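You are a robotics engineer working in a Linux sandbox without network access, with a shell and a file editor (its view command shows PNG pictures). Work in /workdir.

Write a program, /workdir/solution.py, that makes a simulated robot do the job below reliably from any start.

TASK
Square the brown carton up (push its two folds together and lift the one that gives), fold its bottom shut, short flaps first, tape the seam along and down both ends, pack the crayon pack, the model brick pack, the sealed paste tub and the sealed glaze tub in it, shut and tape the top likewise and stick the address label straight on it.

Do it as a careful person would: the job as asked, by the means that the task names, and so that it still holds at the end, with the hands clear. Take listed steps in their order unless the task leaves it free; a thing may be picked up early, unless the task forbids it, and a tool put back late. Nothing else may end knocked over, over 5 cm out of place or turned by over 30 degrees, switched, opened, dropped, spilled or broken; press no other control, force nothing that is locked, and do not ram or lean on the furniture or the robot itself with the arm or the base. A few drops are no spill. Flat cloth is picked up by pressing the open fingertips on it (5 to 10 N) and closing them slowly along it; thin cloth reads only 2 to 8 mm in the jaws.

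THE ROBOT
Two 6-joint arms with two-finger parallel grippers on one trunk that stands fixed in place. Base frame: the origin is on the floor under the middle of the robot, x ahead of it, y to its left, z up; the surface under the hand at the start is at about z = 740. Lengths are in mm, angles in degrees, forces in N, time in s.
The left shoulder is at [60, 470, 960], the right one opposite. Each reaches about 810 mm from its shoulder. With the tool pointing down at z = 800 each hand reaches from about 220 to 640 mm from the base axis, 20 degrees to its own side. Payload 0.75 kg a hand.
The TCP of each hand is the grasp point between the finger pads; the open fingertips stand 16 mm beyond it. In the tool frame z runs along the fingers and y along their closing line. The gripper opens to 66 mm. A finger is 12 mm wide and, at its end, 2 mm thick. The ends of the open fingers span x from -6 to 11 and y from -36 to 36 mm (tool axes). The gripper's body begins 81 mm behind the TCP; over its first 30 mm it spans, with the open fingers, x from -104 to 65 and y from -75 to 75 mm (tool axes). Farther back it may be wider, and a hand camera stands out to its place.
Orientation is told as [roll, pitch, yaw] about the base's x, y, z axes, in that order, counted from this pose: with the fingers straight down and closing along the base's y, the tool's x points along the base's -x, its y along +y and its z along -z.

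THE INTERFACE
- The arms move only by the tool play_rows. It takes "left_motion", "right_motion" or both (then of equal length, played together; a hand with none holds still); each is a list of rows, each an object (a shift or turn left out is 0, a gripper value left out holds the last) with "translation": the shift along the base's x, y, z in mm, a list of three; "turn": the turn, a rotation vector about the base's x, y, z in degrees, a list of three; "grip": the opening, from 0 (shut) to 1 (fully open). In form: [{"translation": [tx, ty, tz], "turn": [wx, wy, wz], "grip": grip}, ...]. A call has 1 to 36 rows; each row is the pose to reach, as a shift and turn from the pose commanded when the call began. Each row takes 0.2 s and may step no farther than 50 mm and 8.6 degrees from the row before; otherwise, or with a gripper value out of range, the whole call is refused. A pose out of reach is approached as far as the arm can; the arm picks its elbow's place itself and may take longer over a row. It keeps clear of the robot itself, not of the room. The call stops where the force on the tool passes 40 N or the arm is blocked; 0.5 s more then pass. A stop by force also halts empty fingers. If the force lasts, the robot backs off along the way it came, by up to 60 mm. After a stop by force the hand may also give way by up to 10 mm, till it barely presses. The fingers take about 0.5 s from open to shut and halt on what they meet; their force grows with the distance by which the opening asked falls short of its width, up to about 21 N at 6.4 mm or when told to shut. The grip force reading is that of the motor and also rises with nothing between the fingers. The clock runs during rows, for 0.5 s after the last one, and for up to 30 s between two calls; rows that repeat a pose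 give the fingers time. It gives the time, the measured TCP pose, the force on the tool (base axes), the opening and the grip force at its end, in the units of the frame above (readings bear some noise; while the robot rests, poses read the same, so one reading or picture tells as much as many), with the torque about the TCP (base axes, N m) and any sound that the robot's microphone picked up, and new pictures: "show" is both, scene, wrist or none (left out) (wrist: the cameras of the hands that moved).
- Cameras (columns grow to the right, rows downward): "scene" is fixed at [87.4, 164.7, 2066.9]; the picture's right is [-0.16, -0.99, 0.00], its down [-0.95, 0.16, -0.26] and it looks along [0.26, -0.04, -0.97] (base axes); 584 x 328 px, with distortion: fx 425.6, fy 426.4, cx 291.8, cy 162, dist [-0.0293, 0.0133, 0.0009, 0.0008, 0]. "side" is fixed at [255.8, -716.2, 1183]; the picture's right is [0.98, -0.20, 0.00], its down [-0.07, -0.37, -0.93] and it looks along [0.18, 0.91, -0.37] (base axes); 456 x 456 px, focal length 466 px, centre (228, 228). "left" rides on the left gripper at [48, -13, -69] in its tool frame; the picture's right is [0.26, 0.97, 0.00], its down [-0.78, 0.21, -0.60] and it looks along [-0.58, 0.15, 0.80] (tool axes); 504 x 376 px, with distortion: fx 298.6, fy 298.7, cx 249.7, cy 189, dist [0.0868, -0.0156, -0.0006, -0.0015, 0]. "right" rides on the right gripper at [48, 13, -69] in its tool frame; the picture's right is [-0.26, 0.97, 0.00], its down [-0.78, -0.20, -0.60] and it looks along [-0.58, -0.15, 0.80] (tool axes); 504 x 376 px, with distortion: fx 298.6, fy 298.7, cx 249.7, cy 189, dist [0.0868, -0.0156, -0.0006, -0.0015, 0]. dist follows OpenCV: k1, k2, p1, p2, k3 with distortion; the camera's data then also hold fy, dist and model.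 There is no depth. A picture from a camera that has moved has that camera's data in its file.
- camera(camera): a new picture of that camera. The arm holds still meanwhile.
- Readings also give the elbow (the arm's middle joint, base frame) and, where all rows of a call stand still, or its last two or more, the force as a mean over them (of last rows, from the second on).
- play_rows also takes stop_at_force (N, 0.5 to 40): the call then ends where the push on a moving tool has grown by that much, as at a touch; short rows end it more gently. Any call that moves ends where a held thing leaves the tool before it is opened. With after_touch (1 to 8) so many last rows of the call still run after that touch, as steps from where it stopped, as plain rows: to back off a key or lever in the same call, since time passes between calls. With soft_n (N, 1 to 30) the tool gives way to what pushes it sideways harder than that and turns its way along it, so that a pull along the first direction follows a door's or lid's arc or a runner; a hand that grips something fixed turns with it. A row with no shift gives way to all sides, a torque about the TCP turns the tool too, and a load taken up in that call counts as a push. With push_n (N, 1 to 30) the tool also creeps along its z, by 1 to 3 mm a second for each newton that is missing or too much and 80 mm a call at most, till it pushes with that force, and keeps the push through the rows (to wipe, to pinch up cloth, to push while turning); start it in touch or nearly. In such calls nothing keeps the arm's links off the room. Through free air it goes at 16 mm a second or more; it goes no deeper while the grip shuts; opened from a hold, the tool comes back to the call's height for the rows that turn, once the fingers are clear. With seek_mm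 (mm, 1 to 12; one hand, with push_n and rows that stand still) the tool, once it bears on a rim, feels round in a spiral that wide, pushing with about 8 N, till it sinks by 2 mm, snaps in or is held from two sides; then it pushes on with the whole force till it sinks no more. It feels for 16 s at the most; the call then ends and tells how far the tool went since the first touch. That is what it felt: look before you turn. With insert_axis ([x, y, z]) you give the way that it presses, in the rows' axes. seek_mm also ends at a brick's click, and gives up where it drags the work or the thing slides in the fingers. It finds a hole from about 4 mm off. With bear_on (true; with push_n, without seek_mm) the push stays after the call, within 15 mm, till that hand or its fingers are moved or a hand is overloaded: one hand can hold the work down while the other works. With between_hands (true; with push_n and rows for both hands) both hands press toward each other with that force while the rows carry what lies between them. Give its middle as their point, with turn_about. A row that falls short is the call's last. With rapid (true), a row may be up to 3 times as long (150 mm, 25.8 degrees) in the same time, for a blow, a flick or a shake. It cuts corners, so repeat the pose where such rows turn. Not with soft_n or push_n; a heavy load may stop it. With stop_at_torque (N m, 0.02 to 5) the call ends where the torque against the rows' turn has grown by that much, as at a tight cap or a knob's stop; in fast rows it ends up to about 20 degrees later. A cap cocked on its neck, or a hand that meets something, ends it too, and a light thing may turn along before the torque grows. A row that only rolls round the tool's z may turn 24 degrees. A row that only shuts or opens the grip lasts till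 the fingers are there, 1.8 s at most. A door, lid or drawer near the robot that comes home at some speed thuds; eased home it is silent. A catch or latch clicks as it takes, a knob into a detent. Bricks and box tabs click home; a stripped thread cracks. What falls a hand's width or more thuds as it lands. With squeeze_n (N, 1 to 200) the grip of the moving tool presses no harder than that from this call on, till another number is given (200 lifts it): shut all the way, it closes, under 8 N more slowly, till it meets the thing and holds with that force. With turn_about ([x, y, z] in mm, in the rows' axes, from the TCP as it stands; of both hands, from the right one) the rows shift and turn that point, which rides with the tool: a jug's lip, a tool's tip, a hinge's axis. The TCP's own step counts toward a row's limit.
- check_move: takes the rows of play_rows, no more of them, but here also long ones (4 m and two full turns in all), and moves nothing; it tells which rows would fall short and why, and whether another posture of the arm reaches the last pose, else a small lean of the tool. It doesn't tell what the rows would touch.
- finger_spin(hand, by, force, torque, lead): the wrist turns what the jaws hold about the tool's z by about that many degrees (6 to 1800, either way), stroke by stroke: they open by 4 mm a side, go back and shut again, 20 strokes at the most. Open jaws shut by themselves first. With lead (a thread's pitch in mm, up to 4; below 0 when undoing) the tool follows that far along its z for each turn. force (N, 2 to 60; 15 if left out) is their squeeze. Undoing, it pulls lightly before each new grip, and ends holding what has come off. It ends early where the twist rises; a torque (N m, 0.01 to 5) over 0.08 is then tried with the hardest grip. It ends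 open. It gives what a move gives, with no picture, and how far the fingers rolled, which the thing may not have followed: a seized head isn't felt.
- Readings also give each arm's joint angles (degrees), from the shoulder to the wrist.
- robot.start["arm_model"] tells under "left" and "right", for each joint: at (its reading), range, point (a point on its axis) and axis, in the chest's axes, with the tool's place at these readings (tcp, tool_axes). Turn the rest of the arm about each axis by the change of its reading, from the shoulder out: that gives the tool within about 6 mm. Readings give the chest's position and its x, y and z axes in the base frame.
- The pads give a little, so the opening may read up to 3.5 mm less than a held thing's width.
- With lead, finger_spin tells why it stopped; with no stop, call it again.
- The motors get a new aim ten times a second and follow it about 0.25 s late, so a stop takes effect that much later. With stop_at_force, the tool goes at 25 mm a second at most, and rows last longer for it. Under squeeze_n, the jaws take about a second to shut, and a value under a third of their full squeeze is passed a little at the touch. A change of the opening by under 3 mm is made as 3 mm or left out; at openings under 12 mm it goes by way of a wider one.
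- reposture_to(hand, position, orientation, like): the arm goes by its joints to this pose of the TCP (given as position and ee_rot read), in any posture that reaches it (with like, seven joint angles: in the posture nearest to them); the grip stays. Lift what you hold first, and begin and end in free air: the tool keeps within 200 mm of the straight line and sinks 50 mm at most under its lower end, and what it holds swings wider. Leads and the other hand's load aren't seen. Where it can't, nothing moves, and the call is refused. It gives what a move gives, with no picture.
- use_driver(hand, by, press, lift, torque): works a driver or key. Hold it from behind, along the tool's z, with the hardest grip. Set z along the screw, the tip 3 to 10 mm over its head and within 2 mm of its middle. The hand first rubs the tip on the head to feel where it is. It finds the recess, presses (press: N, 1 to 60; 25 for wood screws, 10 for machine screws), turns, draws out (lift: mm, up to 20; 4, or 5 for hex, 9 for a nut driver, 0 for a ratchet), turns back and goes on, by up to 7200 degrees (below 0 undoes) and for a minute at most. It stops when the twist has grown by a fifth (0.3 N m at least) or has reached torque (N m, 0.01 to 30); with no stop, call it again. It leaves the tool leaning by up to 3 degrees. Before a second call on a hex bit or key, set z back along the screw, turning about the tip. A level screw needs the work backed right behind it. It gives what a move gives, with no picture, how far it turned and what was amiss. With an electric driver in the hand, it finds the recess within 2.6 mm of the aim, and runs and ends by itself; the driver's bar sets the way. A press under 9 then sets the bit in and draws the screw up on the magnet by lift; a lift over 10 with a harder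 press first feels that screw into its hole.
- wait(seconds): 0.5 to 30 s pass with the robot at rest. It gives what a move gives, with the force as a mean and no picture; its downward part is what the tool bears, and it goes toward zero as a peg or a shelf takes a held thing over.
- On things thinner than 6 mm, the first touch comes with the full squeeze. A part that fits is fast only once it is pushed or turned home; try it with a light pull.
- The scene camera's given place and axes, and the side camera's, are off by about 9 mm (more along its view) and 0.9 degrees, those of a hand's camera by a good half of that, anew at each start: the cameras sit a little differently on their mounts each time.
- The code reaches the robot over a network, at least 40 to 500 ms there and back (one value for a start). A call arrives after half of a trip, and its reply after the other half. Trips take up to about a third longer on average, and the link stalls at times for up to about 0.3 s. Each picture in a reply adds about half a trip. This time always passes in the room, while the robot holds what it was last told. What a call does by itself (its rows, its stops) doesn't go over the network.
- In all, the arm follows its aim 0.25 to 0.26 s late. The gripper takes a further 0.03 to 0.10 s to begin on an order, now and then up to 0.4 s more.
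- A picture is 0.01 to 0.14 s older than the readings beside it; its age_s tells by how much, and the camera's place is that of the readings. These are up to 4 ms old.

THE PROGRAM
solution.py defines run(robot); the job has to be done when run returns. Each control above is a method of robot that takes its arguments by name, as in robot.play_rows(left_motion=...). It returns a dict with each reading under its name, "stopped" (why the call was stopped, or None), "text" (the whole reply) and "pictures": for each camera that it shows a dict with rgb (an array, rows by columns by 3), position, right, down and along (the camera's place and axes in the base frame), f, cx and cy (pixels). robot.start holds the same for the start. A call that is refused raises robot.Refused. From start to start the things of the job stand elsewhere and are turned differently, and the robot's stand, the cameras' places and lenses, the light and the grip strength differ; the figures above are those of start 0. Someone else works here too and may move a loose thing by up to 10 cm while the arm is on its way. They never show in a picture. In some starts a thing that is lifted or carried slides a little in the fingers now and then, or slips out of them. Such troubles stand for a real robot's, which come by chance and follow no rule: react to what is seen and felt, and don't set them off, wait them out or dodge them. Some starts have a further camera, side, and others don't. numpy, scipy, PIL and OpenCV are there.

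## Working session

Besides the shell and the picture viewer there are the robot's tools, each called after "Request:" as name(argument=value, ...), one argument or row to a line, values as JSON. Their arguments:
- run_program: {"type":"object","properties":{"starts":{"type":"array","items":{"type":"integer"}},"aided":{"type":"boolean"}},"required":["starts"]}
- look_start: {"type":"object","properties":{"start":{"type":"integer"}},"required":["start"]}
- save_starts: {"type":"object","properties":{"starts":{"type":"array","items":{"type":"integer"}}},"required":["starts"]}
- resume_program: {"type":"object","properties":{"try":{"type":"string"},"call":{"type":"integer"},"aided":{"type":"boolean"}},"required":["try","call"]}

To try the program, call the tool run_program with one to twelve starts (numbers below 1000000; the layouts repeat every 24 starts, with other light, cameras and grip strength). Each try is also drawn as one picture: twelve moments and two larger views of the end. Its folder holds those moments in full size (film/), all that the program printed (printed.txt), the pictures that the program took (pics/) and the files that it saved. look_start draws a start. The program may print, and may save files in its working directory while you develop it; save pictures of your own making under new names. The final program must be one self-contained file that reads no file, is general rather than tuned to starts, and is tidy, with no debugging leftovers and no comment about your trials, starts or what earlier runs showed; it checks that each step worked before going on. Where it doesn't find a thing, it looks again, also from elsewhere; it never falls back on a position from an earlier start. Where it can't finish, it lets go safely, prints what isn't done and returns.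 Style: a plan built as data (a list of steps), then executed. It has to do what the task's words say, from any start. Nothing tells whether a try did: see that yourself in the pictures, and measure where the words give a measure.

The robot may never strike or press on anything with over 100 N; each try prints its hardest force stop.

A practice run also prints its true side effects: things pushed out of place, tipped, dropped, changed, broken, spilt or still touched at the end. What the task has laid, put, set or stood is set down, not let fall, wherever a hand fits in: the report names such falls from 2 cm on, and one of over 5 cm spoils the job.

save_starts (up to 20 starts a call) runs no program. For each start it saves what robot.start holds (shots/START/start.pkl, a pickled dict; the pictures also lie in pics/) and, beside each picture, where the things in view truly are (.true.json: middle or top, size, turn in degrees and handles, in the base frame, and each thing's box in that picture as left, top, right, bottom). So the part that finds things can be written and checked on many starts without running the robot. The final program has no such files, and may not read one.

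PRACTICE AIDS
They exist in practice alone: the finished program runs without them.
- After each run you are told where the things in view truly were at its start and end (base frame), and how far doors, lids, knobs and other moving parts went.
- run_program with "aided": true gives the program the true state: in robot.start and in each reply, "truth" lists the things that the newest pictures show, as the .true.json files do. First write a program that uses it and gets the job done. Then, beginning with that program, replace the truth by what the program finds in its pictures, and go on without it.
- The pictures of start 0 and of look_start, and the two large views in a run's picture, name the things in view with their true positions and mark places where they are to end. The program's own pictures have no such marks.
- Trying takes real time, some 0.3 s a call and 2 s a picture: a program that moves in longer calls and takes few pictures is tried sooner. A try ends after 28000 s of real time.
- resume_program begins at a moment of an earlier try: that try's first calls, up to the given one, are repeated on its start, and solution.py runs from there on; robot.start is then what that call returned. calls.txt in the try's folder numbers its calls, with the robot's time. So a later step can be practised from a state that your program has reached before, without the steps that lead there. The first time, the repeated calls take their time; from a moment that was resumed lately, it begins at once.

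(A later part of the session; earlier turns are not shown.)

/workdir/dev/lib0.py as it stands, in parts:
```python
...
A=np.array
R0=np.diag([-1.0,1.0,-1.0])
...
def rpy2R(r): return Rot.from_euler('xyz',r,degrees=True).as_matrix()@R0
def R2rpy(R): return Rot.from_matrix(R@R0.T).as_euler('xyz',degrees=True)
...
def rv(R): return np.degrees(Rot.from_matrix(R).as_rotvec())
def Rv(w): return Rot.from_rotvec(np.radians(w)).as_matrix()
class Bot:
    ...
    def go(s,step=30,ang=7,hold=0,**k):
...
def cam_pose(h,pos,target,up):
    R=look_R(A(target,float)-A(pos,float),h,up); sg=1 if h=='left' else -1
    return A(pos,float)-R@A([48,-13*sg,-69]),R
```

Request:
run_program(
  starts=[22],
  aided=true,
)

```text
start 22: the program ran to its end; ended at 10 s after 7 calls; force stops 0; side effects: none; picture: runs/004_start22/film.png
truly, at the start (base frame, mm): crayon pack middle [305.0, 290.0, 758.0], turned -90.0 degrees; brown carton inside top [350.0, -10.0, 818.0], turned -90.0 degrees; model brick pack middle [395.0, 200.0, 765.0], turned -90.0 degrees; sealed paste tub middle [395.0, 310.0, 768.0], turned -90.0 degrees; sealed glaze tub middle [305.0, 182.0, 767.0], turned -90.0 degrees; address label middle [529.0, 245.0, 815.0], turned -90.0 degrees; label feeder middle [555.0, 245.0, 777.0], turned -90.0 degrees; brown carton left bottom flap middle [310.0, 25.0, 748.0], turned to 0.0 degrees (shut 90.0, open 0.0); brown carton front bottom flap middle [306.0, -10.0, 742.0], turned to 0.0 degrees (shut 90.0, open 0.0); brown carton left wall middle [395.0, 25.0, 748.0], turned to 2.0 degrees (shut 90.0, open 0.0); order parts board middle [350.0, 250.0, 744.0], turned -90.0 degrees; brown carton back wall middle [395.0, -160.0, 751.0], turned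 to 178.0 degrees (shut 90.0, open 0.0); brown carton back bottom flap middle [306.0, -160.0, 751.0], turned to 0.0 degrees (shut 90.0, open 0.0); brown carton left top flap middle [480.0, 25.0, 748.0], turned to 0.0 degrees (shut 90.0, open 0.0); brown carton front top flap middle [484.0, -10.0, 742.0], turned to 0.0 degrees (shut 90.0, open 0.0); brown carton right bottom flap middle [310.0, -195.0, 744.0], turned to -0.0 degrees (shut 90.0, open 0.0)
truly, at the end (base frame, mm): crayon pack middle [305.0, 290.0, 758.0], turned -90.0 degrees; brown carton inside top [350.0, -10.0, 818.0], turned -90.0 degrees; model brick pack middle [395.0, 200.0, 765.0], turned -90.0 degrees; sealed paste tub middle [395.0, 310.0, 768.0], turned -90.0 degrees; sealed glaze tub middle [305.0, 182.0, 767.0], turned -90.0 degrees; address label middle [529.0, 245.0, 815.0], turned -90.0 degrees; label feeder middle [555.0, 245.0, 777.0], turned -90.0 degrees; order parts board middle [350.0, 250.0, 744.0], turned -90.0 degrees; carton leaflet middle [755.0, -85.0, 873.0], turned -90.0 degrees; brown carton back top flap middle [484.0, -160.0, 751.0], turned to 0.0 degrees (shut 90.0, open 0.0); brown carton right top flap middle [480.0, -195.0, 744.0], turned to -0.0 degrees (shut 90.0, open 0.0); brown carton front top flap middle [484.0, -10.0, 742.0], turned to 0.0 degrees (shut 90.0, open 0.0); brown carton back wall middle [395.0, -160.0, 751.0], turned to 178.0 degrees (shut 90.0, open 0.0); brown carton right wall middle [395.0, -195.0, 744.0], turned to 2.0 degrees (shut 90.0, open 0.0); brown carton left top flap middle [480.0, 25.0, 748.0], turned to 0.0 degrees (shut 90.0, open 0.0); brown carton left wall middle [395.0, 25.0, 748.0], turned to 2.0 degrees (shut 90.0,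 open 0.0)
truly, parts that move: brown carton left bottom flap turns from 90 (shut) to 0 (open) degrees: 0 at the start, 0 to 0 on the way, 0 at the end; brown carton front bottom flap turns from 90 (shut) to 0 (open) degrees: 0 at the start, 0 to 0 on the way, 0 at the end; brown carton left wall turns from 90 (shut) to 0 (open) degrees: 2 at the start, 2 to 2 on the way, 2 at the end; brown carton back wall turns from 90 (shut) to 0 (open) degrees: 178 at the start, 178 to 178 on the way, 178 at the end; brown carton back bottom flap turns from 90 (shut) to 0 (open) degrees: 0 at the start, 0 to 0 on the way, 0 at the end; brown carton left top flap turns from 90 (shut) to 0 (open) degrees: 0 at the start, 0 to 0 on the way, 0 at the end; brown carton front top flap turns from 90 (shut) to 0 (open) degrees: 0 at the start, 0 to 0 on the way, 0 at the end; brown carton right bottom flap turns from 90 (shut) to 0 (open) degrees: -0 at the start, -0 to -0 on the way, -0 at the end
 765.0], 'size': [72.0, 46.0, 34.0], 'yaw': -90.0, 'tilt': 0, 'foot_top_z': [748.0, 782.0]}, {'name': 'sealed paste tub', 'centre': [395.0, 310.0, 768.0], 'size': [52.0, 52.0, 40.0], 'yaw': -90.0, 'tilt': 0, 'foot_top_z': [748.0, 788.0]}, {'name': 'sealed glaze tub', 'centre': [305.0, 182.0, 767.0], 'size': [42.0, 42.0, 38.0], 'yaw': -90.0, 'tilt': 0, 'foot_top_z': [748.0, 786.0]}, {'name': 'address label', 'centre': [529.0, 245.0, 815.0], 'size': [76.0, 114.0, 0.0], 'yaw': -90.0, 'tilt': 0, 'foot_top_z': [814.0, 816.0]}, {'name': 'label feeder', 'centre': [555.0, 245.0, 777.0], 'size': [120.0, 118.0, 75.0], 'yaw': -90.0, 'tilt': 0, 'foot_top_z': [740.0, 815.0]}, {'name': 'order parts board', 'centre': [350.0, 250.0, 744.0], 'size': [200.0, 170.0, 8.0], 'yaw': -90.0, 'tilt': 0, 'foot_top_z': [740.0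, 748.0]}, {'name': 'carton leaflet', 'centre': [755.0, -85.0, 873.0], 'size': [420.0, 193.0, 265.0], 'yaw': -90.0, 'tilt': 0, 'foot_top_z': [740.0, 1005.0]}, {'name': 'brown carton back top flap', 'centre': [484.0, -160.0, 751.0], 'handles': [[514.0, -160.0, 751.0]], 'moves': 'turns', 'axis': [0.0, 1.0, 0.0], 'pivot': [446.0, -160.0, 751.0], 'now': 0.0, 'shut_open': [90.0, 0.0]}, {'name': 'brown carton right top flap', 'centre': [480.0, -195.0, 744.0], 'handles': [[510.0, -195.0, 744.0]], 'moves': 'turns', 'axis': [0.0, -1.0, 0.03], 'pivot': [442.0, -195.0, 744.0], 'now': -0.0, 'shut_open': [90.0, 0.0]}, {'name': 'brown carton front top flap', 'centre': [484.0, -10.0, 742.0], 'handles': [[514.0, -10.0, 742.0]], 'moves': 'turns', 'axis': [0.0, -1.0, 0.0], 'pivot': [446.0, -10.0, 742.0], 'now': 0.0, 'shut_open': [90.0, 0.0]}, {'name': 'brown carton back wall', 'centre': [395.0, -160.0, 751.0], 'moves': 'turns', 'axis': [-1.0, 0.0, 0.0], 'pivot': [395.0, -270.0, 749.0], 'now': 178.0, 'shut_open': [90.0, 0.0]}, {'name': 'brown carton right wall', 'centre': [395.0, -195.0, 744.0], 'moves': 'turns', 'axis': [-1.0, 0.0, 0.0], 'pivot': [395.0, -120.0, 743.0], 'now': 2.0, 'shut_open': [90.0, 0.0]}, {'name': 'brown carton left top flap', 'centre': [480.0, 25.0, 748.0], 'handles': [[510.0, 25.0, 748.0]], 'moves': 'turns', 'axis': [0.0, 1.0, -0.03], 'pivot': [442.0, 25.0, 748.0], 'now': 0.0, 'shut_open': [90.0, 0.0]}, {'name': 'brown carton left wall', 'centre': [395.0, 25.0, 748.0], 'moves': 'turns', 'axis': [-1.0, 0.0, 0.0], 'pivot': [395.0, -50.0, 749.0], 'now': 2.0, 'shut_open': [90.0, 0.0]}], 'pictures': {}}
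dict_keys(['stopped', 'text', 'taken', 'truth', 'pictures'])
```

```bash
cd /workdir; ls runs/004_start22 runs/004_start22/pics runs/004_start22/film; cut -c1-600 runs/004_start22/printed.txt; cat runs/004_start22/calls.txt | cut -c1-300; cat > dev/mont.py <<'E'
import sys,glob
from PIL import Image, ImageDraw
def mont(files,cols=3,scale=1.0,out='/workdir/m.png',crop=None):
    ims=[Image.open(f).convert('RGB') for f in files]
    if crop: ims=[i.crop(crop) for i in ims]
    ims=[i.resize((int(i.width*scale),int(i.height*scale)),Image.LANCZOS) for i in ims]
    w=max(i.width for i in ims);h=max(i.height for i in ims);rows=(len(ims)+cols-1)//cols
    W=Image.new('RGB',(w*min(cols,len(ims)),h*rows))
    for k,(im,f) in enumerate(zip(ims,files)):
        ImageDraw.Draw(im).text((3,3),f.split('/')[-1][:-4],fill=(255,255,0)); W.paste(im,((k%cols)*w,(k//cols)*h))
    W.save(out)
if __name__=='__main__':
    a=sys.argv[1:]; mont(a[2:],int(a[0]),float(a[1]))
E
python3 dev/mont.py 3 1 runs/004_start22/pics/00[1-9]_{right,left}.png
```

```text
runs/004_start22:
calls.txt
film
film.png
pics
printed.txt
solution.py

runs/004_start22/film:
00_0s.png
01_0s.png
02_3s.png
03_3s.png
04_3s.png
05_9s.png
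06_9s.png
07_10s.png
08_10s.png
09_10s.png
10_10s.png
11_10s.png

runs/004_start22/pics:
000_left.json
000_left.png
000_right.json
000_right.png
000_scene.json
000_scene.png
000_side.json
000_side.png
001_left.json
001_left.png
001_right.json
001_right.png
001_scene.json
001_scene.png
002_left.json
002_left.png
002_right.json
002_right.png
003_right.json
003_right.png
004_right.json
004_right.png
006_right.json
006_right.png
008_scene.json
008_scene.png
dict_keys(['stopped', 'text', 'time', 'left_position', 'left_ee_rot', 'left_contact_force', 'left_ft_torque', 'left_finger_gap', 'left_grip_force', 'left_joint angles', 'left_elbow', 'right_position', 'right_ee_rot', 'right_contact_force', 'right_ft_torque', 'right_finger_gap', 'right_grip_force', 'right_joint angles', 'right_elbow', 'chest position', 'chest axes', 'truth', 'pictures', 'arm_model'])
time: 3.0
left_position: [331.6, 398.8, 1001.7]
left_ee_rot: [0.0, 0.4, -0.1]
left_contact_force: [7.2, -3.3, 2.1]
left_ft_torque: [0.11, 0.19, 0.0]
left_finger_gap: 66.0
left_grip_force: 0.0
left_joint angles: [14.6, -13.3, 0.0, 115.7, 0.1, 78.1, 14.4]
left_elbow: [49.0, 473.1, 1266.0]
right_position: [329.2, -378.8, 1007.1]
right_ee_rot: [0.5, 0.3, -0.1]
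right_contact_force: [6.9, 2.3, 2.5]
right_ft_torque: [-0.22, 0.23, 0.04]
right_finger_gap: 66.0
right_grip_force: 0.1
right_joint angles: [18.4, -13.0, 0.0, 114.3, 0.6, 78.8, 18.3]
right_elbow: [50.9, -472.9, 1265.9]
left joints allow a turn about the tool's z of: [190.0, -160.0]
right joints allow a turn about the tool's z of: [150.0, -190.0]
chest position: [-0.1, -0.1, 959.9]
chest axes: [[1.0, 0.0, 0.0], [0.0, 1.0, 0.0], [0.0, 0.0, 1.0]]
right p [ 329.2 -378.8 1007.1] err [-0.8  1.2  7.1] rerr [ 0.5  0.3 -0.1] F [6.9, 2.3, 2.5] gap 66.0 q [18.4, -13.0, 0.0, 114.3, 0.6, 78.8, 18.3] stop None
right p [ 396.8 -379.6  886.8] err [-3.2  0.4  6.8] rerr [ 0.7 -0.2 -0.3] F [-7.9, -1.7, -0.1] gap 66.0 q [12.2, 19.0, 0.0, 100.9, 4.9, 79.5, 10.7] stop None
left p [477.6 303.3 901.4] err [-2.4  3.3  1.4] rerr [ 0.3 -0.4  0.2] F [-11.4, 3.8, -1.5] gap 66.0 q [19.0, 35.7, 0.0, 69.6, 6.1, 93.4, 18.6] stop None
right p [ 475.7 -381.2  864.7] err [-4.3 -1.2  4.7] rerr [ 0.4 -0.1 -0.4] F [-10.8, -1.6, 0.5] gap 66.0 q [9.5, 41.3, 0.0, 69.7, 5.4, 98.4, 9.2] stop None
right p [ 517.5 -200.6  940.2] err [-2.5 -0.6 -9.8] rerr [-0.1  2.1  0.5] F [10.2, 5.7, -1.3] gap 66.0 q [31.5, 24.8, 0.0, 80.0, -3.3, 57.4, 12.5] stop None
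right p [ 596.5 -154.4  948.9] err [-3.5 -4.4 -1.1] rerr [0.3 1.1 0.2] F [-10.7, -6.9, -2.0] gap 66.0 q [32.1, 37.3, 0.0, 60.1, -6.3, 54.1, 14.5] stop None
{'stopped': None, 'text': 'right hand would fall short: row 1 (row 1: the arm is stretched; short by 137.0 mm and 0.0 degrees; no clear posture reaches the last pose from here)', 'right hand would fall short': 'row 1 (row 1: the arm is stretched; short by 137.0 mm and 0.0 degrees; no clear posture reaches the last pose from here)', 'truth': [{'name': 'crayon pack', 'centre': [305.0, 290.0, 758.0], 'size': [100.0, 46.0, 20.0], 'yaw': -90.0, 'tilt': 0, 'foot_top_z': [748.0, 768.0]}, {'name': 'brown carton inside', 'top': [350.0, -10.0, 818.0], 'size': [208.0, 138.0], 'yaw': -90.0}, {'name': 'mod
dict_keys(['stopped', 'text', 'taken', 'truth', 'pictures'])
1 3.0 s play_rows
2 5.1 s play_rows
3 6.4 s play_rows
4 8.6 s play_rows
5 10.1 s play_rows
6 10.2 s check_move
7 10.3 s camera
```

View /workdir/m.png

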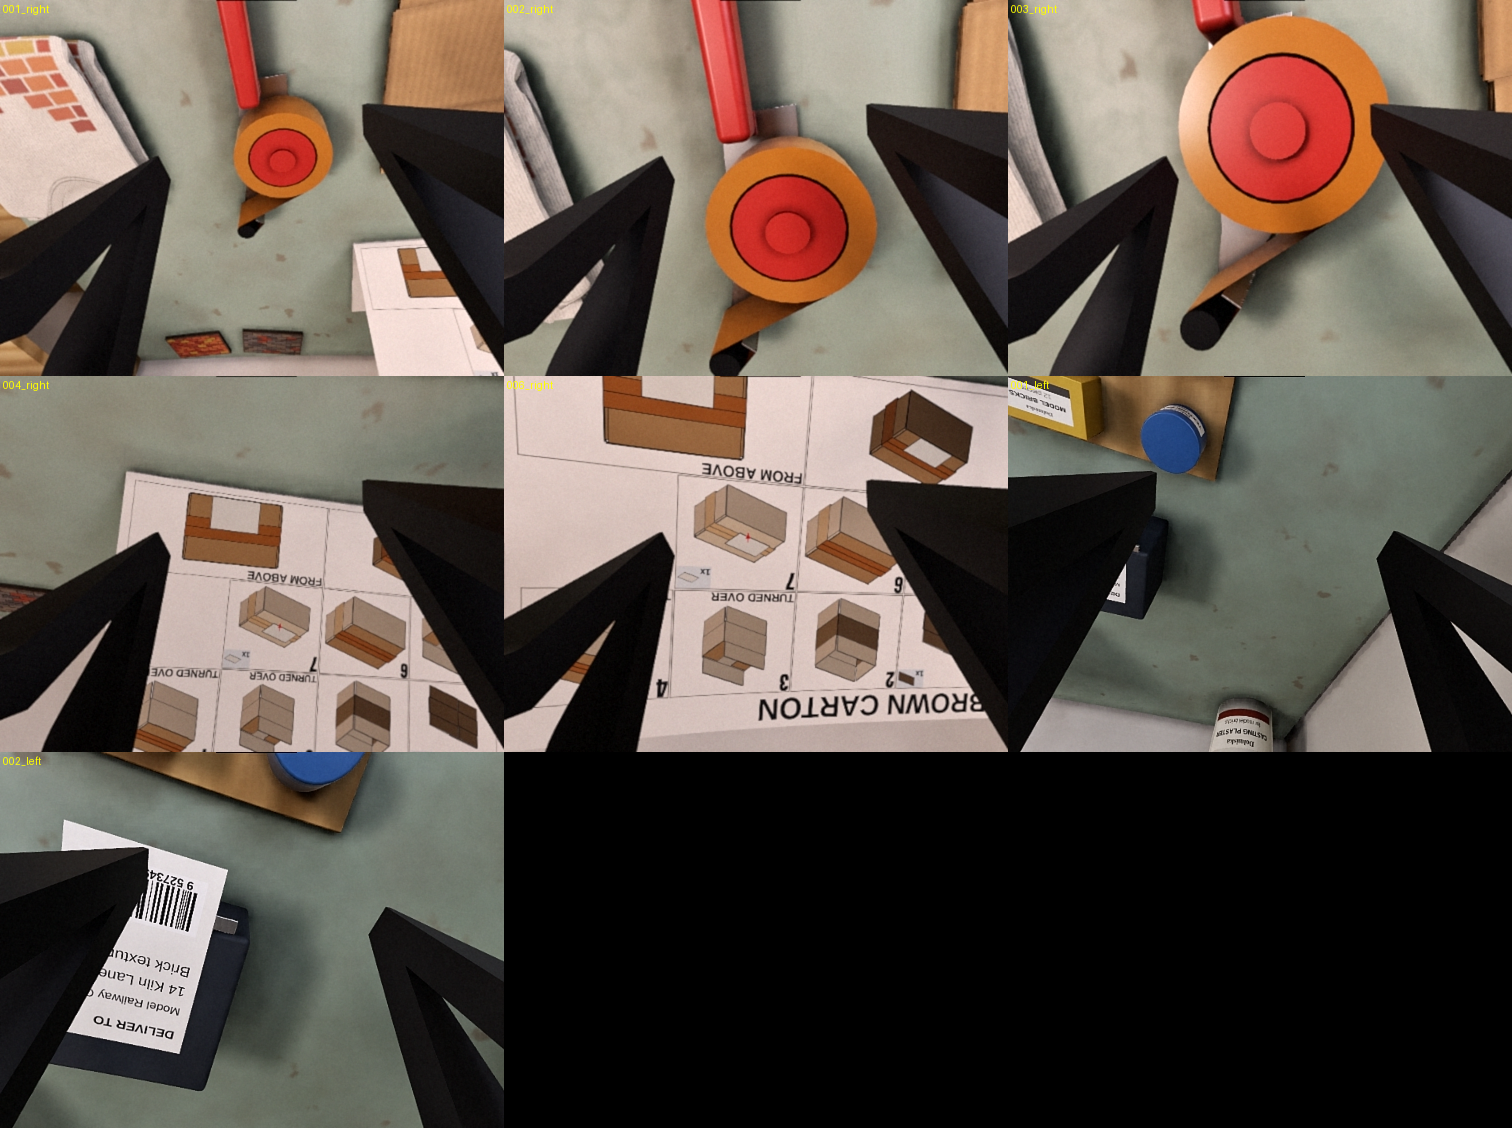

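View /workdir/runs/004_start22/film.png

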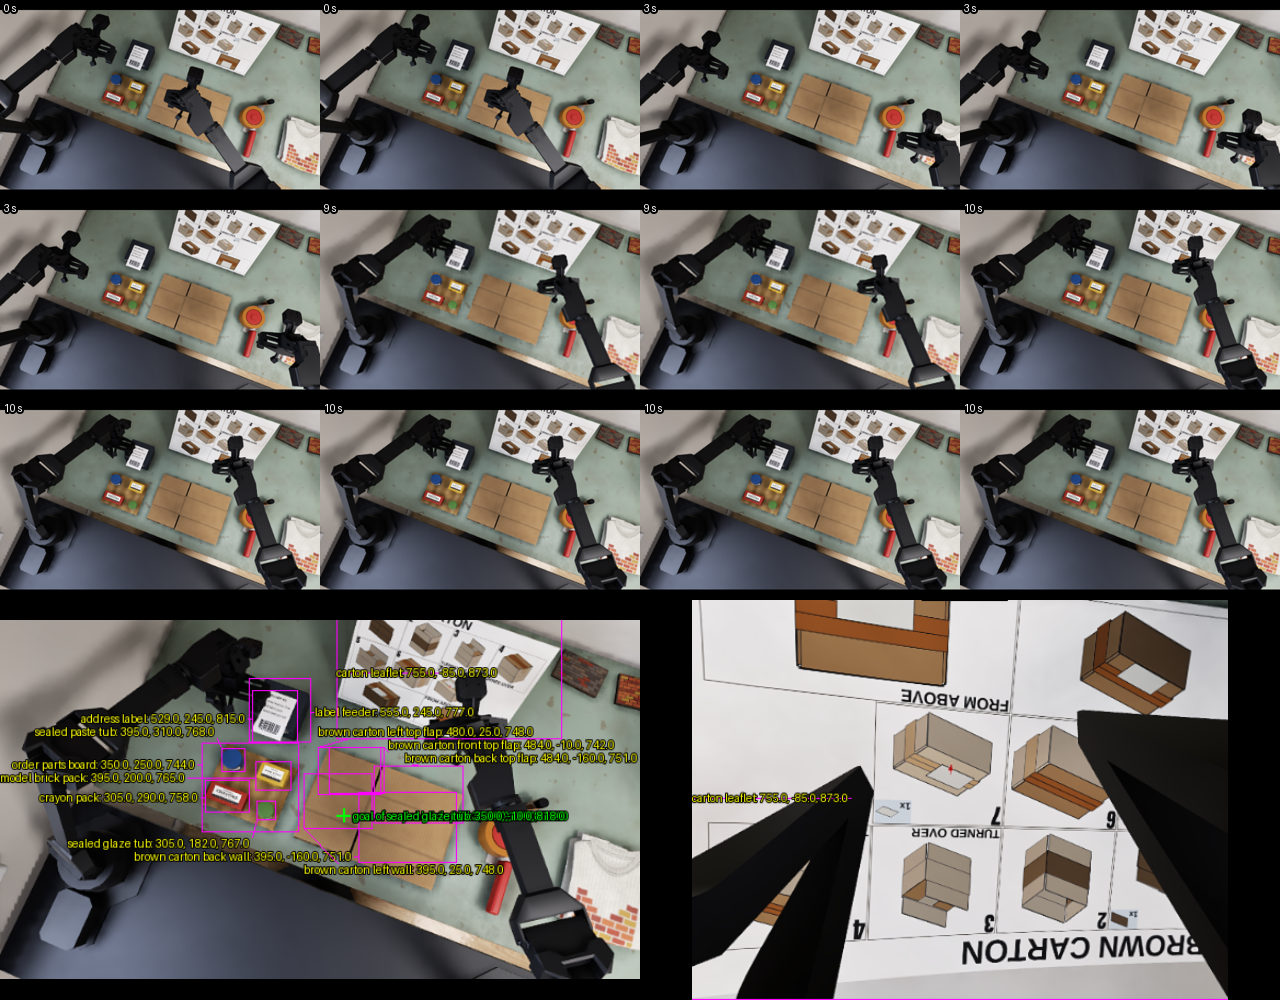

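```bash
cd /workdir; cat >> dev/lib0.py <<'E'
SG={'left':-1.0,'right':1.0}
def Rz(a): c,s=np.cos(np.radians(a)),np.sin(np.radians(a)); return A([[c,-s,0],[s,c,0],[0,0,1.]])
def Ry(a): c,s=np.cos(np.radians(a)),np.sin(np.radians(a)); return A([[c,0,s],[0,1.,0],[-s,0,c]])
def Rx(a): c,s=np.cos(np.radians(a)),np.sin(np.radians(a)); return A([[1.,0,0],[0,c,-s],[0,s,c]])
LIM=A([[-175,175],[-104,70],[2,178],[-175,175],[-105,126],[-175,175]],float)
def fk(h,q,full=False):
    g=SG[h]; S=A([60,-470*g,960.]); R1=Rz(g*q[0])@Ry(q[1]); E=S+R1@A([60,0,300.]); R2=R1@Ry(q[2]); W=E+R2@A([0,0,300.])
    R=R2@Rz(g*q[3])@Ry(q[4])@Rz(g*q[5]); p=W+R@A([0,0,199.7])
    return (p,R,S,E,W) if full else (p,R)
def ik(h,p,R,flip=False):
    g=SG[h]; S=A([60,-470*g,960.]); W=A(p,float)-R[:,2]*199.7-S
    az=np.degrees(np.arctan2(W[1],W[0])); r=np.hypot(W[0],W[1]); d=np.linalg.norm(W); a=305.94;b=300
    if d>a+b-0.01: return None
    th=np.degrees(np.arctan2(r,W[2])); al=np.degrees(np.arccos((a*a+d*d-b*b)/(2*a*d))); be=np.degrees(np.arccos((b*b+d*d-a*a)/(2*b*d)))
    q2=th-al-11.31; q3=th+be-q2
    M=(Rz(az)@Ry(q2+q3)).T@R
    q5=np.degrees(np.arccos(np.clip(M[2,2],-1,1))); q4=np.degrees(np.arctan2(M[1,2],M[0,2])); q6=np.degrees(np.arctan2(M[2,1],-M[2,0]))
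    if flip: q5=-q5; q4=(q4+360)%360-180; q6=(q6+360)%360-180
    return A([g*az,q2,q3,g*q4,q5,g*q6])
def margin(h,p,R,flip=False):
    q=ik(h,p,R,flip)
    if q is None: return -99
    m=np.minimum(q-LIM[:,0],LIM[:,1]-q); m[2]=min(m[2],q[2]-12)
    return m.min()
def Q(r,h): q=r[h+'_joint angles']; return A([q[0],q[1],q[3],q[4],q[5],q[6]],float)
def camK(c):
    return A([[c['f'],0,c['cx']],[0,c.get('fy',c['f']),c['cy']],[0,0,1.]]),A(c.get('dist',[0]*5),float)
def camR(c):
    M=np.column_stack([c['right'],c['down'],c['along']]); u,_,vt=np.linalg.svd(M); return u@vt
def proj(c,P):
    K,D=camK(c); X=(np.atleast_2d(A(P,float))-A(c['position']))@camR(c)
    return cv2.projectPoints(X.reshape(-1,1,3),np.zeros(3),np.zeros(3),K,D)[0].reshape(-1,2)
def rays(c,uv):
    K,D=camK(c); n=cv2.undistortPoints(A(uv,float).reshape(-1,1,2),K,D).reshape(-1,2)
    return np.column_stack([n,np.ones(len(n))])@camR(c).T
def onz(c,uv,z):
    d=rays(c,uv); o=A(c['position'],float); return o+d*((z-o[2])/d[:,2])[:,None]
E
python3 - <<'E'
import sys,pickle; sys.path.insert(0,'/workdir/dev')
from lib0 import *
for s in (0,5):
  st=pickle.load(open(f'shots/{s}/start.pkl','rb'))
  for h in('left','right'):
    q=Q(st,h); p,R=fk(h,q); print(p-st[h+'_position'],R2rpy(R)-st[h+'_ee_rot'],ik(h,p,R)-q)
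for pos,t in [([560,-150,930],[720,-100,830]),([580,-20,900],[700,-20,790]),([600,-200,930],[700,-170,790]),([640,-100,1020],[780,-80,930]),([640,-220,1020],[780,-200,930])]:
    for up in ([0,0,1],[0,0,-1]):
        p,R=cam_pose('right',pos,t,up); print(p.round(),ik('right',p,R),margin('right',p,R))
E
```

```text
[ 0.37224045 -0.20555469  0.05209819] [-0.039263    0.00369592 -0.07997891] [-5.32907052e-15 -8.74421546e-05 -1.37087662e-04 -7.54630330e-08
  2.24529475e-04  3.99077836e-07]
[ 0.09421975  0.24162998 -0.33770557] [-0.04045511  0.05080331  0.1124655 ] [ 0.00000000e+00  1.98563512e-04 -5.50183479e-04  1.08212509e-07
  3.51619431e-04  6.23160162e-07]
[ 0.49839487 -0.74726424 -0.3733414 ] [-0.05693683  0.03803792 -0.10037052] [ 7.10542736e-15  9.73365745e-06 -2.46817840e-04  1.51738402e-08
  2.37083822e-04  4.14067909e-07]
[-0.26503005  0.34689584 -0.60044882] [-0.03045705  0.06548911  0.12009485] [ 0.00000000e+00  1.92035966e-04 -5.38544482e-04  1.56406527e-07
  3.46507988e-04  6.24669291e-07]
[ 630. -127.  888.] [  36.54756703   53.13004397   85.49979067 -157.41526217   57.09646114
  -29.68127365] 16.869956033277134
[ 629. -129.  885.] [32.749273   60.38425483 26.99851836 -6.40432066 71.16701402  1.50417386] 9.61574516965969
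[644. -19. 844.] [ 49.42636311  79.84927197  27.67859503 -97.68569845  49.42427678
 -86.58329571] -9.849271966130942
[642. -21. 841.] None -99
[ 650. -184.  863.] [  29.45293473   44.78935916   89.98560778 -155.69135802   30.19783196
  -32.52527348] 19.30864198416748
[ 648. -186.  861.] None -99
[712. -89. 976.] [  37.719065     60.41636232   48.13327077 -125.52671047   36.85987619
  -65.58234153] 9.583637675641398
[710. -91. 973.] None -99
[ 712. -209.  976.] [  27.00131797   46.38188132   76.53465226 -151.15282054   41.22954144
  -38.85205818] 23.61811867513581
[ 710. -211.  973.] None -99
```

```bash
cd /workdir; cat > solution.py <<'E'
import sys; sys.path.insert(0,'/workdir/dev')
from lib0 import *
def run(robot):
    b=Bot(robot)
    b.go(right=([400,-300,1000],rpy2R([0,0,0])),left=([400,300,1000],rpy2R([0,0,0])))
    def look(h,pos,t,up=(0,0,-1)):
        p,R=cam_pose(h,pos,t,up); print(p.round(),ik(h,p,R))
        b.go(**{h:(p,R)},show='wrist',hold=2)
    look('right',[560,-170,930],[700,-170,790])
    look('right',[580,-200,1020],[760,-170,930])
    look('right',[540,-100,1020],[760,-20,910])
    look('right',[400,-400,1000],[440,-390,760],(-1,0,0))
    look('right',[470,-400,900],[490,-395,760],(-1,0,0))
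    look('right',[440,-300,890],[480,-400,760],(-1,0,0))
    look('right',[440,-490,890],[480,-400,760],(-1,0,0))
    look('right',[520,-400,900],[490,-395,760],(-1,0,0))
    b.go(right=([400,-300,1000],rpy2R([0,0,0])))
    # look at the left hand from the right
    b.go(left=([380,150,900],rpy2R([0,0,0])))
    look('right',[330,-200,1020],[380,150,1000])
    b.go(left=([380,150,900],rpy2R([0,0,-90])),show='both')
    robot.camera(camera='right')
    b.go(left=([380,150,900],rpy2R([0,0,-90]),0),hold=4)
    robot.camera(camera='right');robot.camera(camera='left')
    print('done')
E
```

```text
(no output)
```

Request:
run_program(
  starts=[22],
)

```text
start 22: the program ran to its end; ended at 36 s after 17 calls; force stops 0; side effects: none; picture: runs/005_start22/film.png
truly, at the start (base frame, mm): crayon pack middle [305.0, 290.0, 758.0], turned -90.0 degrees; brown carton inside top [350.0, -10.0, 818.0], turned -90.0 degrees; model brick pack middle [395.0, 200.0, 765.0], turned -90.0 degrees; sealed paste tub middle [395.0, 310.0, 768.0], turned -90.0 degrees; sealed glaze tub middle [305.0, 182.0, 767.0], turned -90.0 degrees; address label middle [529.0, 245.0, 815.0], turned -90.0 degrees; label feeder middle [555.0, 245.0, 777.0], turned -90.0 degrees; brown carton left bottom flap middle [310.0, 25.0, 748.0], turned to 0.0 degrees (shut 90.0, open 0.0); brown carton front bottom flap middle [306.0, -10.0, 742.0], turned to 0.0 degrees (shut 90.0, open 0.0); brown carton left wall middle [395.0, 25.0, 748.0], turned to 2.0 degrees (shut 90.0, open 0.0); order parts board middle [350.0, 250.0, 744.0], turned -90.0 degrees; brown carton back wall middle [395.0, -160.0, 751.0], turned to 178.0 degrees (shut 90.0, open 0.0); brown carton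 back bottom flap middle [306.0, -160.0, 751.0], turned to 0.0 degrees (shut 90.0, open 0.0); brown carton left top flap middle [480.0, 25.0, 748.0], turned to 0.0 degrees (shut 90.0, open 0.0); brown carton front top flap middle [484.0, -10.0, 742.0], turned to 0.0 degrees (shut 90.0, open 0.0); brown carton right bottom flap middle [310.0, -195.0, 744.0], turned to -0.0 degrees (shut 90.0, open 0.0)
truly, at the end (base frame, mm): brown carton middle [395.0, -10.0, 742.0], turned -90.0 degrees; crayon pack middle [305.0, 290.0, 758.0], turned -90.0 degrees; brown carton inside top [350.0, -10.0, 818.0], turned -90.0 degrees; model brick pack middle [395.0, 200.0, 765.0], turned -90.0 degrees; sealed paste tub middle [395.0, 310.0, 768.0], turned -90.0 degrees; sealed glaze tub middle [305.0, 182.0, 767.0], turned -90.0 degrees; address label middle [529.0, 245.0, 815.0], turned -90.0 degrees; order parts board middle [350.0, 250.0, 744.0], turned -90.0 degrees; brown carton left wall middle [395.0, 25.0, 748.0], turned to 2.0 degrees (shut 90.0, open 0.0); brown carton left bottom flap middle [310.0, 25.0, 748.0], turned to 0.0 degrees (shut 90.0, open 0.0); brown carton left top flap middle [480.0, 25.0, 748.0], turned to 0.0 degrees (shut 90.0, open 0.0); brown carton front bottom flap middle [306.0, -10.0, 742.0], turned to 0.0 degrees (shut 90.0, open 0.0); label feeder middle [555.0, 245.0, 777.0], turned -90.0 degrees; brown carton front top flap middle [484.0, -10.0, 742.0], turned to 0.0 degrees (shut 90.0, open 0.0); brown carton back bottom flap middle [306.0, -160.0, 751.0], turned to 0.0 degrees (shut 90.0, open 0.0); brown carton back wall middle [395.0, -160.0, 751.0], turned to 178.0 degrees (shut 90.0, open 0.0)
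truly, parts that move: brown carton left bottom flap turns from 90 (shut) to 0 (open) degrees: 0 at the start, 0 to 0 on the way, 0 at the end; brown carton front bottom flap turns from 90 (shut) to 0 (open) degrees: 0 at the start, 0 to 0 on the way, 0 at the end; brown carton left wall turns from 90 (shut) to 0 (open) degrees: 2 at the start, 2 to 2 on the way, 2 at the end; brown carton back wall turns from 90 (shut) to 0 (open) degrees: 178 at the start, 178 to 178 on the way, 178 at the end; brown carton back bottom flap turns from 90 (shut) to 0 (open) degrees: 0 at the start, 0 to 0 on the way, 0 at the end; brown carton left top flap turns from 90 (shut) to 0 (open) degrees: 0 at the start, 0 to 0 on the way, 0 at the end; brown carton front top flap turns from 90 (shut) to 0 (open) degrees: 0 at the start, 0 to 0 on the way, 0 at the end; brown carton right bottom flap turns from 90 (shut) to 0 (open) degrees: -0 at the start, -0 to -0 on the way, -0 at the end
[ 619. -171.  869.] None
[ 655. -188.  981.] [27.93399316 57.57570237 15.19825874 -8.60073932 81.681746    2.98563568]
[612. -74. 982.] None
[ 412. -397.  916.] [ 8.51245869 23.28209051 90.02916353  5.74467101 93.55590396 -8.01458288]
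[ 480. -398.  816.] [ 7.40727607 45.05974208 72.48350936  5.06219885 90.79153886 -9.25993548]
[ 459. -351.  825.] [ 25.90309893  49.05416229  69.13462554 -20.01192308 100.70311632
  22.20622011]
[ 459. -443.  822.] [ -9.24024734  40.29084909  85.71572298  27.00755126  85.82702271
 -41.11328768]
[ 501. -398.  817.] [  6.62311739  69.14913814  32.83941584   7.5337534  126.42675965
  -7.54629983]
[ 343. -116. 1014.] [ 37.9417167   -1.09287116 114.44312591  54.86943992  40.16497383
 -93.93837218]
done
```

```bash
cd /workdir; ls runs/005_start22/pics | grep png | tr '\n' ' '; python3 - <<'E'
import glob,sys
sys.path.insert(0,'dev')
from mont import *
f=sorted(glob.glob('runs/005_start22/pics/*_right.png'))[1:]
import os
os.makedirs('tmp',exist_ok=True)
g=[]
for x in f:
    y='tmp/'+os.path.basename(x); Image.open(x).rotate(180).save(y); g.append(y)
mont(g,3,1.15)
E
```

```text
000_left.png 000_right.png 000_scene.png 000_side.png 002_right.png 004_right.png 005_right.png 006_right.png 008_right.png 009_right.png 010_right.png 012_right.png 016_right.png 017_left.png 017_scene.png 018_right.png 020_right.png 021_left.png 
```

View /workdir/m.png

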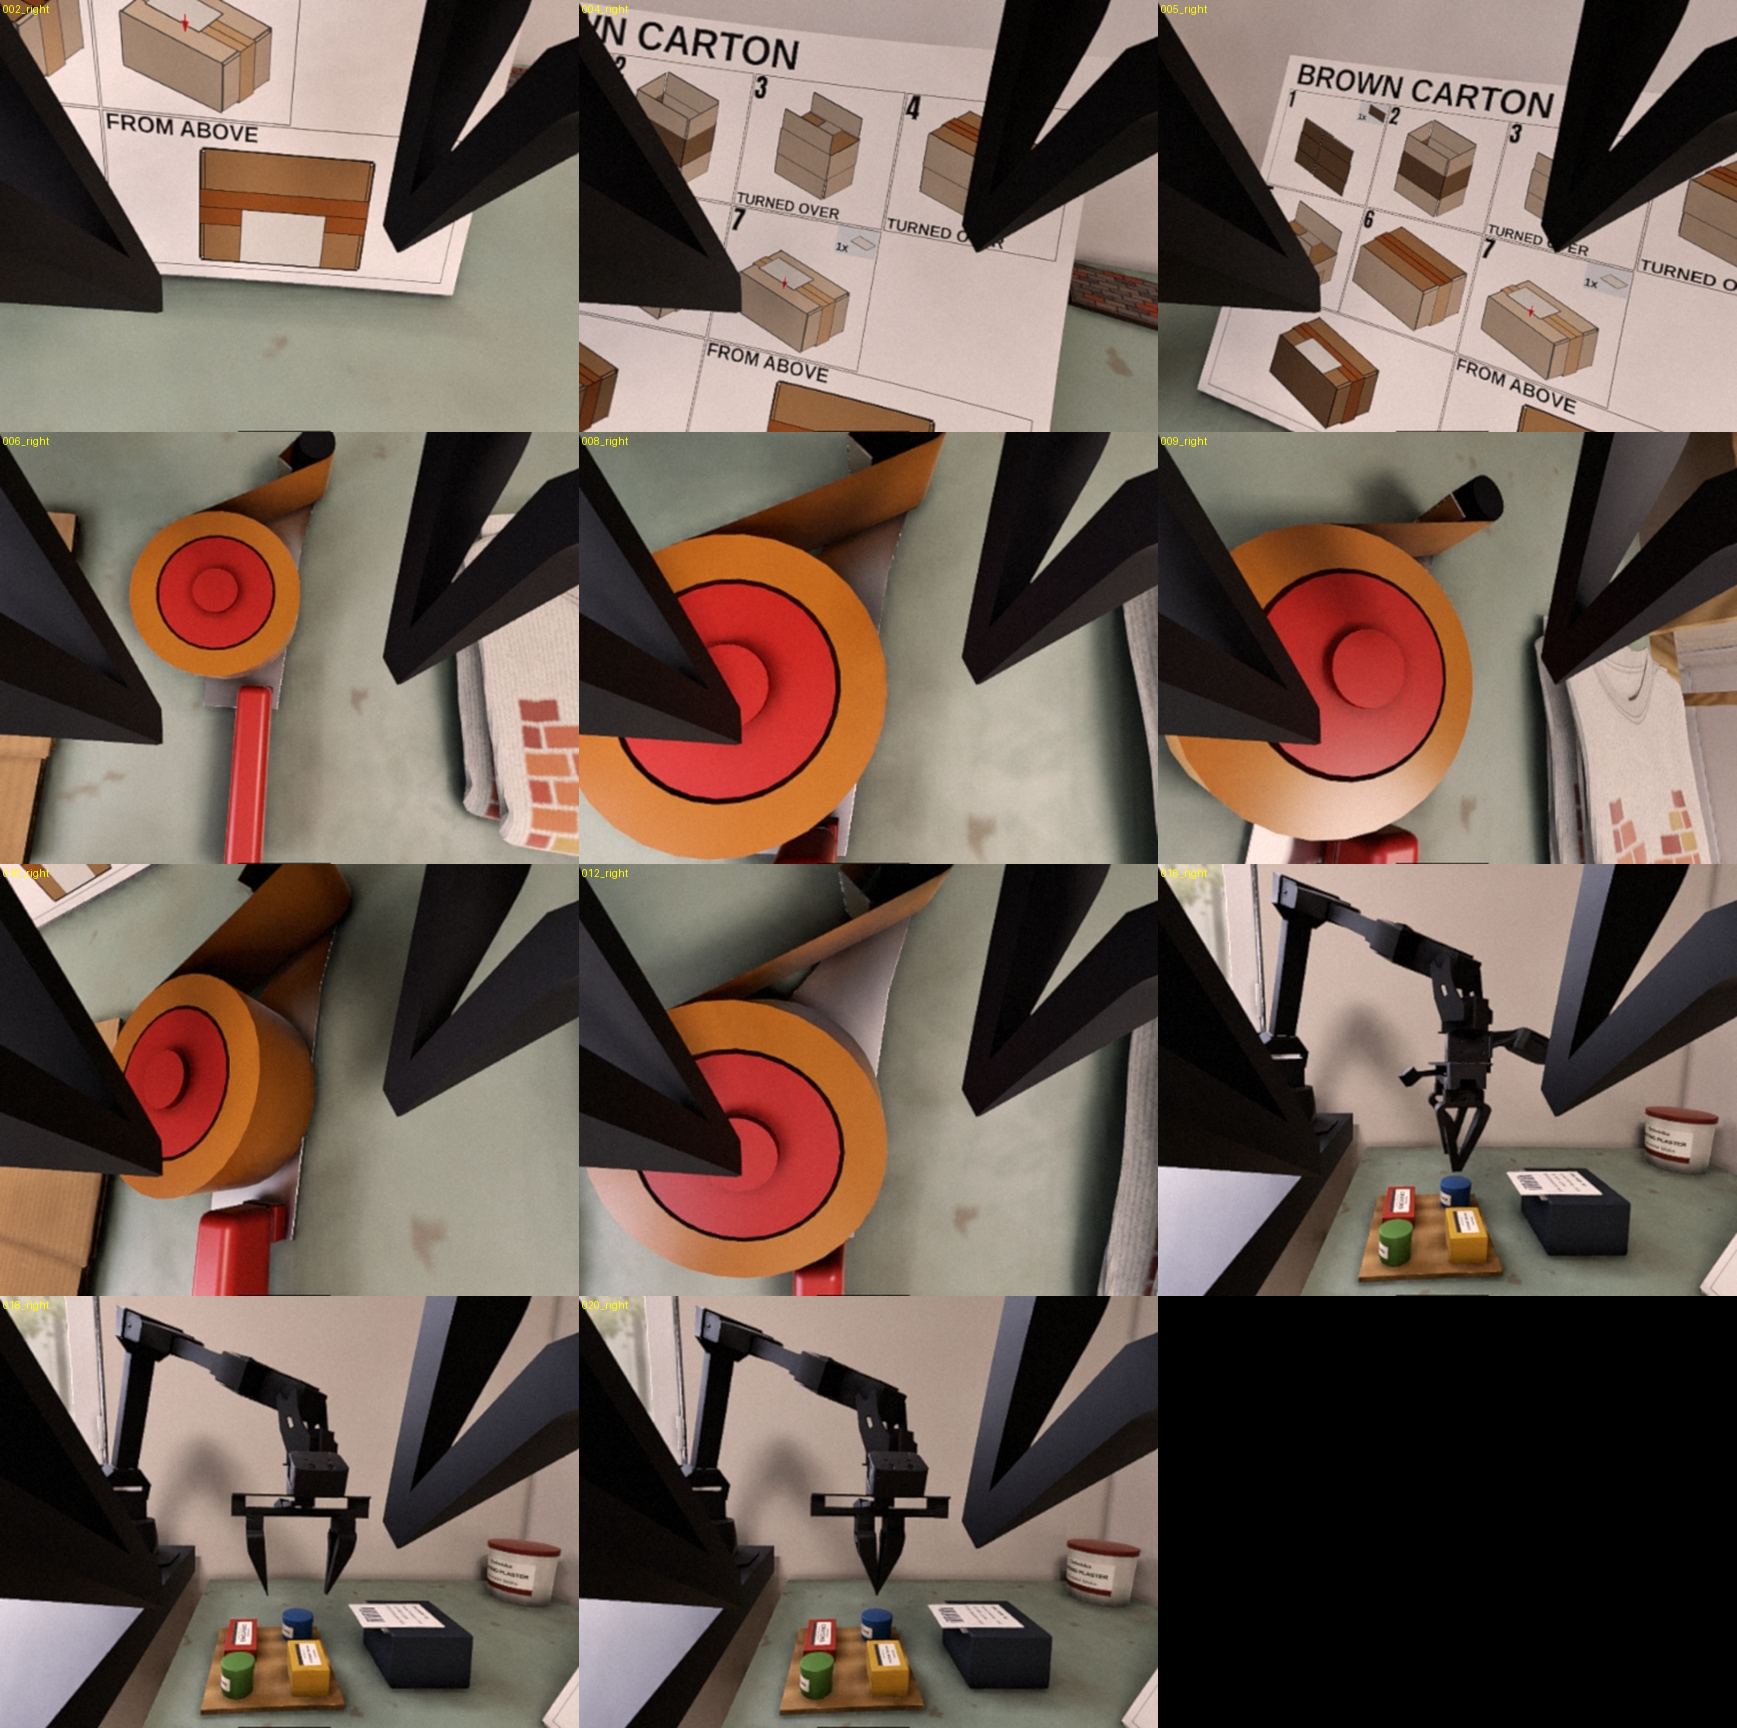

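```bash
cd /workdir
cat >> dev/lib0.py <<'E'
X,Y,Z=np.eye(3)
def slerp(Ra,Rb,t): return Rv(rv(Rb@Ra.T)*t)@Ra
class Bot2:
    def __init__(s,robot):
        s.r=robot; s.last=robot.start; s.log=[]
        s.cmd={h:s.pose(h) for h in('left','right')}
        s.tr={}
        s.upd(robot.start)
    def upd(s,r):
        for t in r.get('truth',[]) or []: s.tr[t['name']]=t
    def pose(s,h): return A(s.last[h+'_position'],float),rpy2R(s.last[h+'_ee_rot'])
    def move(s,step=30,ang=7,hold=0,**k):
        """each hand: a pose (p,R[,grip]) or a list of them; lists of equal length run together"""
        T={h:k.pop(h) for h in('left','right') if h in k}
        T={h:(t if isinstance(t,list) else [t]) for h,t in T.items()}
        N=max(len(t) for t in T.values()); T={h:t+[t[-1]]*(N-len(t)) for h,t in T.items()}
        seq={h:[] for h in T}; cur={h:s.cmd[h] for h in T}
        for i in range(N):
            n=1
            for h in T:
                t=T[h][i]; n=max(n,int(np.ceil(np.linalg.norm(A(t[0])-cur[h][0])/step)),int(np.ceil(np.linalg.norm(rv(t[1]@cur[h][1].T))/ang)))
            for h in T:
                t=T[h][i]
                for j in range(1,n+1): seq[h].append((cur[h][0]+(A(t[0],float)-cur[h][0])*j/n,slerp(cur[h][1],t[1],j/n),t[2] if len(t)>2 else None))
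                cur[h]=(A(t[0],float),t[1])
        for h in T: seq[h]+=[seq[h][-1]]*hold
        n=len(seq[h]); show=k.pop('show',None); i=0
        while i<n:
            e=min(n,i+36)
            for h in T:
                for j in range(i,e):
                    if np.linalg.norm(rv(seq[h][j][1]@s.cmd[h][1].T))>170: e=j; break
            m={}
            for h in T:
                m[h+'_motion']=[dict(translation=[float(v) for v in p-s.cmd[h][0]],turn=[float(v) for v in rv(R@s.cmd[h][1].T)],**({} if g is None else {'grip':float(g)})) for p,R,g in seq[h][i:e]]
            if show and e==n: m['show']=show
            s.last=s.r.play_rows(**m,**k); s.upd(s.last)
            if s.last['stopped']:
                print('STOP',s.last['stopped'])
                for h in T: s.cmd[h]=s.pose(h)
                return False
            for h in T: s.cmd[h]=seq[h][e-1][:2]
            i=e
        return True
    def settle(s,n=3,tol=1.5,**T):
        for i in range(n):
            m={}
            for h,t in T.items():
                p,R=s.pose(h); e=A(t[0])-p; w=rv(t[1]@R.T)
                if np.linalg.norm(e)>tol or np.linalg.norm(w)>0.6: m[h]=(s.cmd[h][0]+e,Rv(w)@s.cmd[h][1])
            if not m: break
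            s.move(**m)
    def off(s,h): return s.cmd[h][0]-s.pose(h)[0]
    def shift(s,h,d,**k): return s.move(**{h:(s.cmd[h][0]+A(d,float),s.cmd[h][1])},**k)
    def cam(s,c):
        r=s.r.camera(camera=c); s.upd(r); s.shown=r.get('truth'); return r['pictures'][c]
    def rep(s,*hs):
        for h in hs:
            p,R=s.pose(h); c=s.cmd[h]
            print(' ',h[0],p,'err',np.round(p-c[0],1),np.round(rv(R@c[1].T),1),'F',s.last[h+'_contact_force'],'gap',s.last[h+'_finger_gap'])
    def ct(s,tag='',cams=()):
        now={}
        for c in cams:
            s.cam(c)
            for t in s.shown: now[t['name']]=t
        for t in s.last.get('truth',[]): now.setdefault(t['name'],t)
        o=[]
        for n,t in sorted(now.items()):
            if 'brown carton' in n:
                n=n[13:]
                if 'now' in t: o.append(''.join(w[0] for w in n.replace('back','kack').split())+'=%d'%t['now'])
                else: o.append('%s%s y%s t%s'%(n[:2],[int(v) for v in t.get('centre',t.get('top'))],t.get('yaw'),t.get('tilt')))
        print(tag,'t=%.0f'%s.last['time'],' '.join(o))
def tilt(az,t,roll=0):
    """tool leaning t degrees from straight down, fingers pointing toward azimuth az; roll 0: closing line level, dummy camera on top"""
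    return Rz(az)@Ry(-t)@R0@Rz(roll)
E
cat > solution.py <<'E'
import sys; sys.path.insert(0,'/workdir/dev')
from lib0 import *
def run(robot):
    b=Bot2(robot)
    RL=tilt(-90,30); RR=tilt(90,30)
    b.move(right=([395,-300,900],RR),left=([395,115,900],RL))
    b.move(right=([395,-295,780],RR),left=([395,122,780],RL))
    b.settle(right=([395,-295,780],RR),left=([395,122,780],RL)); b.rep('left','right')
    b.cam('left');b.cam('right')
    z={}
    for h in('left','right'):
        b.shift(h,[0,0,-45],step=4,stop_at_force=6); b.rep(h); print(b.last['text'][:300].replace('\n','|'))
        b.shift(h,[0,0,0],hold=2); b.rep(h)
        z[h]=b.pose(h)[0][2]
    b.ct('down',['side'])
    pl=b.cmd['left'][0]; pr=b.cmd['right'][0]
    b.move(left=(pl+[0,-8,1],RL),right=(pr+[0,20,1],RR),step=4); b.rep('left','right'); b.ct('in',['side'])
    p0=b.cmd['right'][0]
    for th in (8,15,30,45,60,75,90):
        d=A([0,150*(np.cos(np.radians(2))-np.cos(np.radians(th))),150*(np.sin(np.radians(th))-np.sin(np.radians(2)))])
        b.move(right=(p0+d+[0,4,0],RR),step=6); b.rep('left','right'); b.ct('th%d'%th,['side'])
    b.shift('right',[0,-60,0],step=6); b.ct('rel',['side','scene'])
    b.last=robot.wait(seconds=5); b.ct('wait',['side'])
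E
```

```text
(no output)
```

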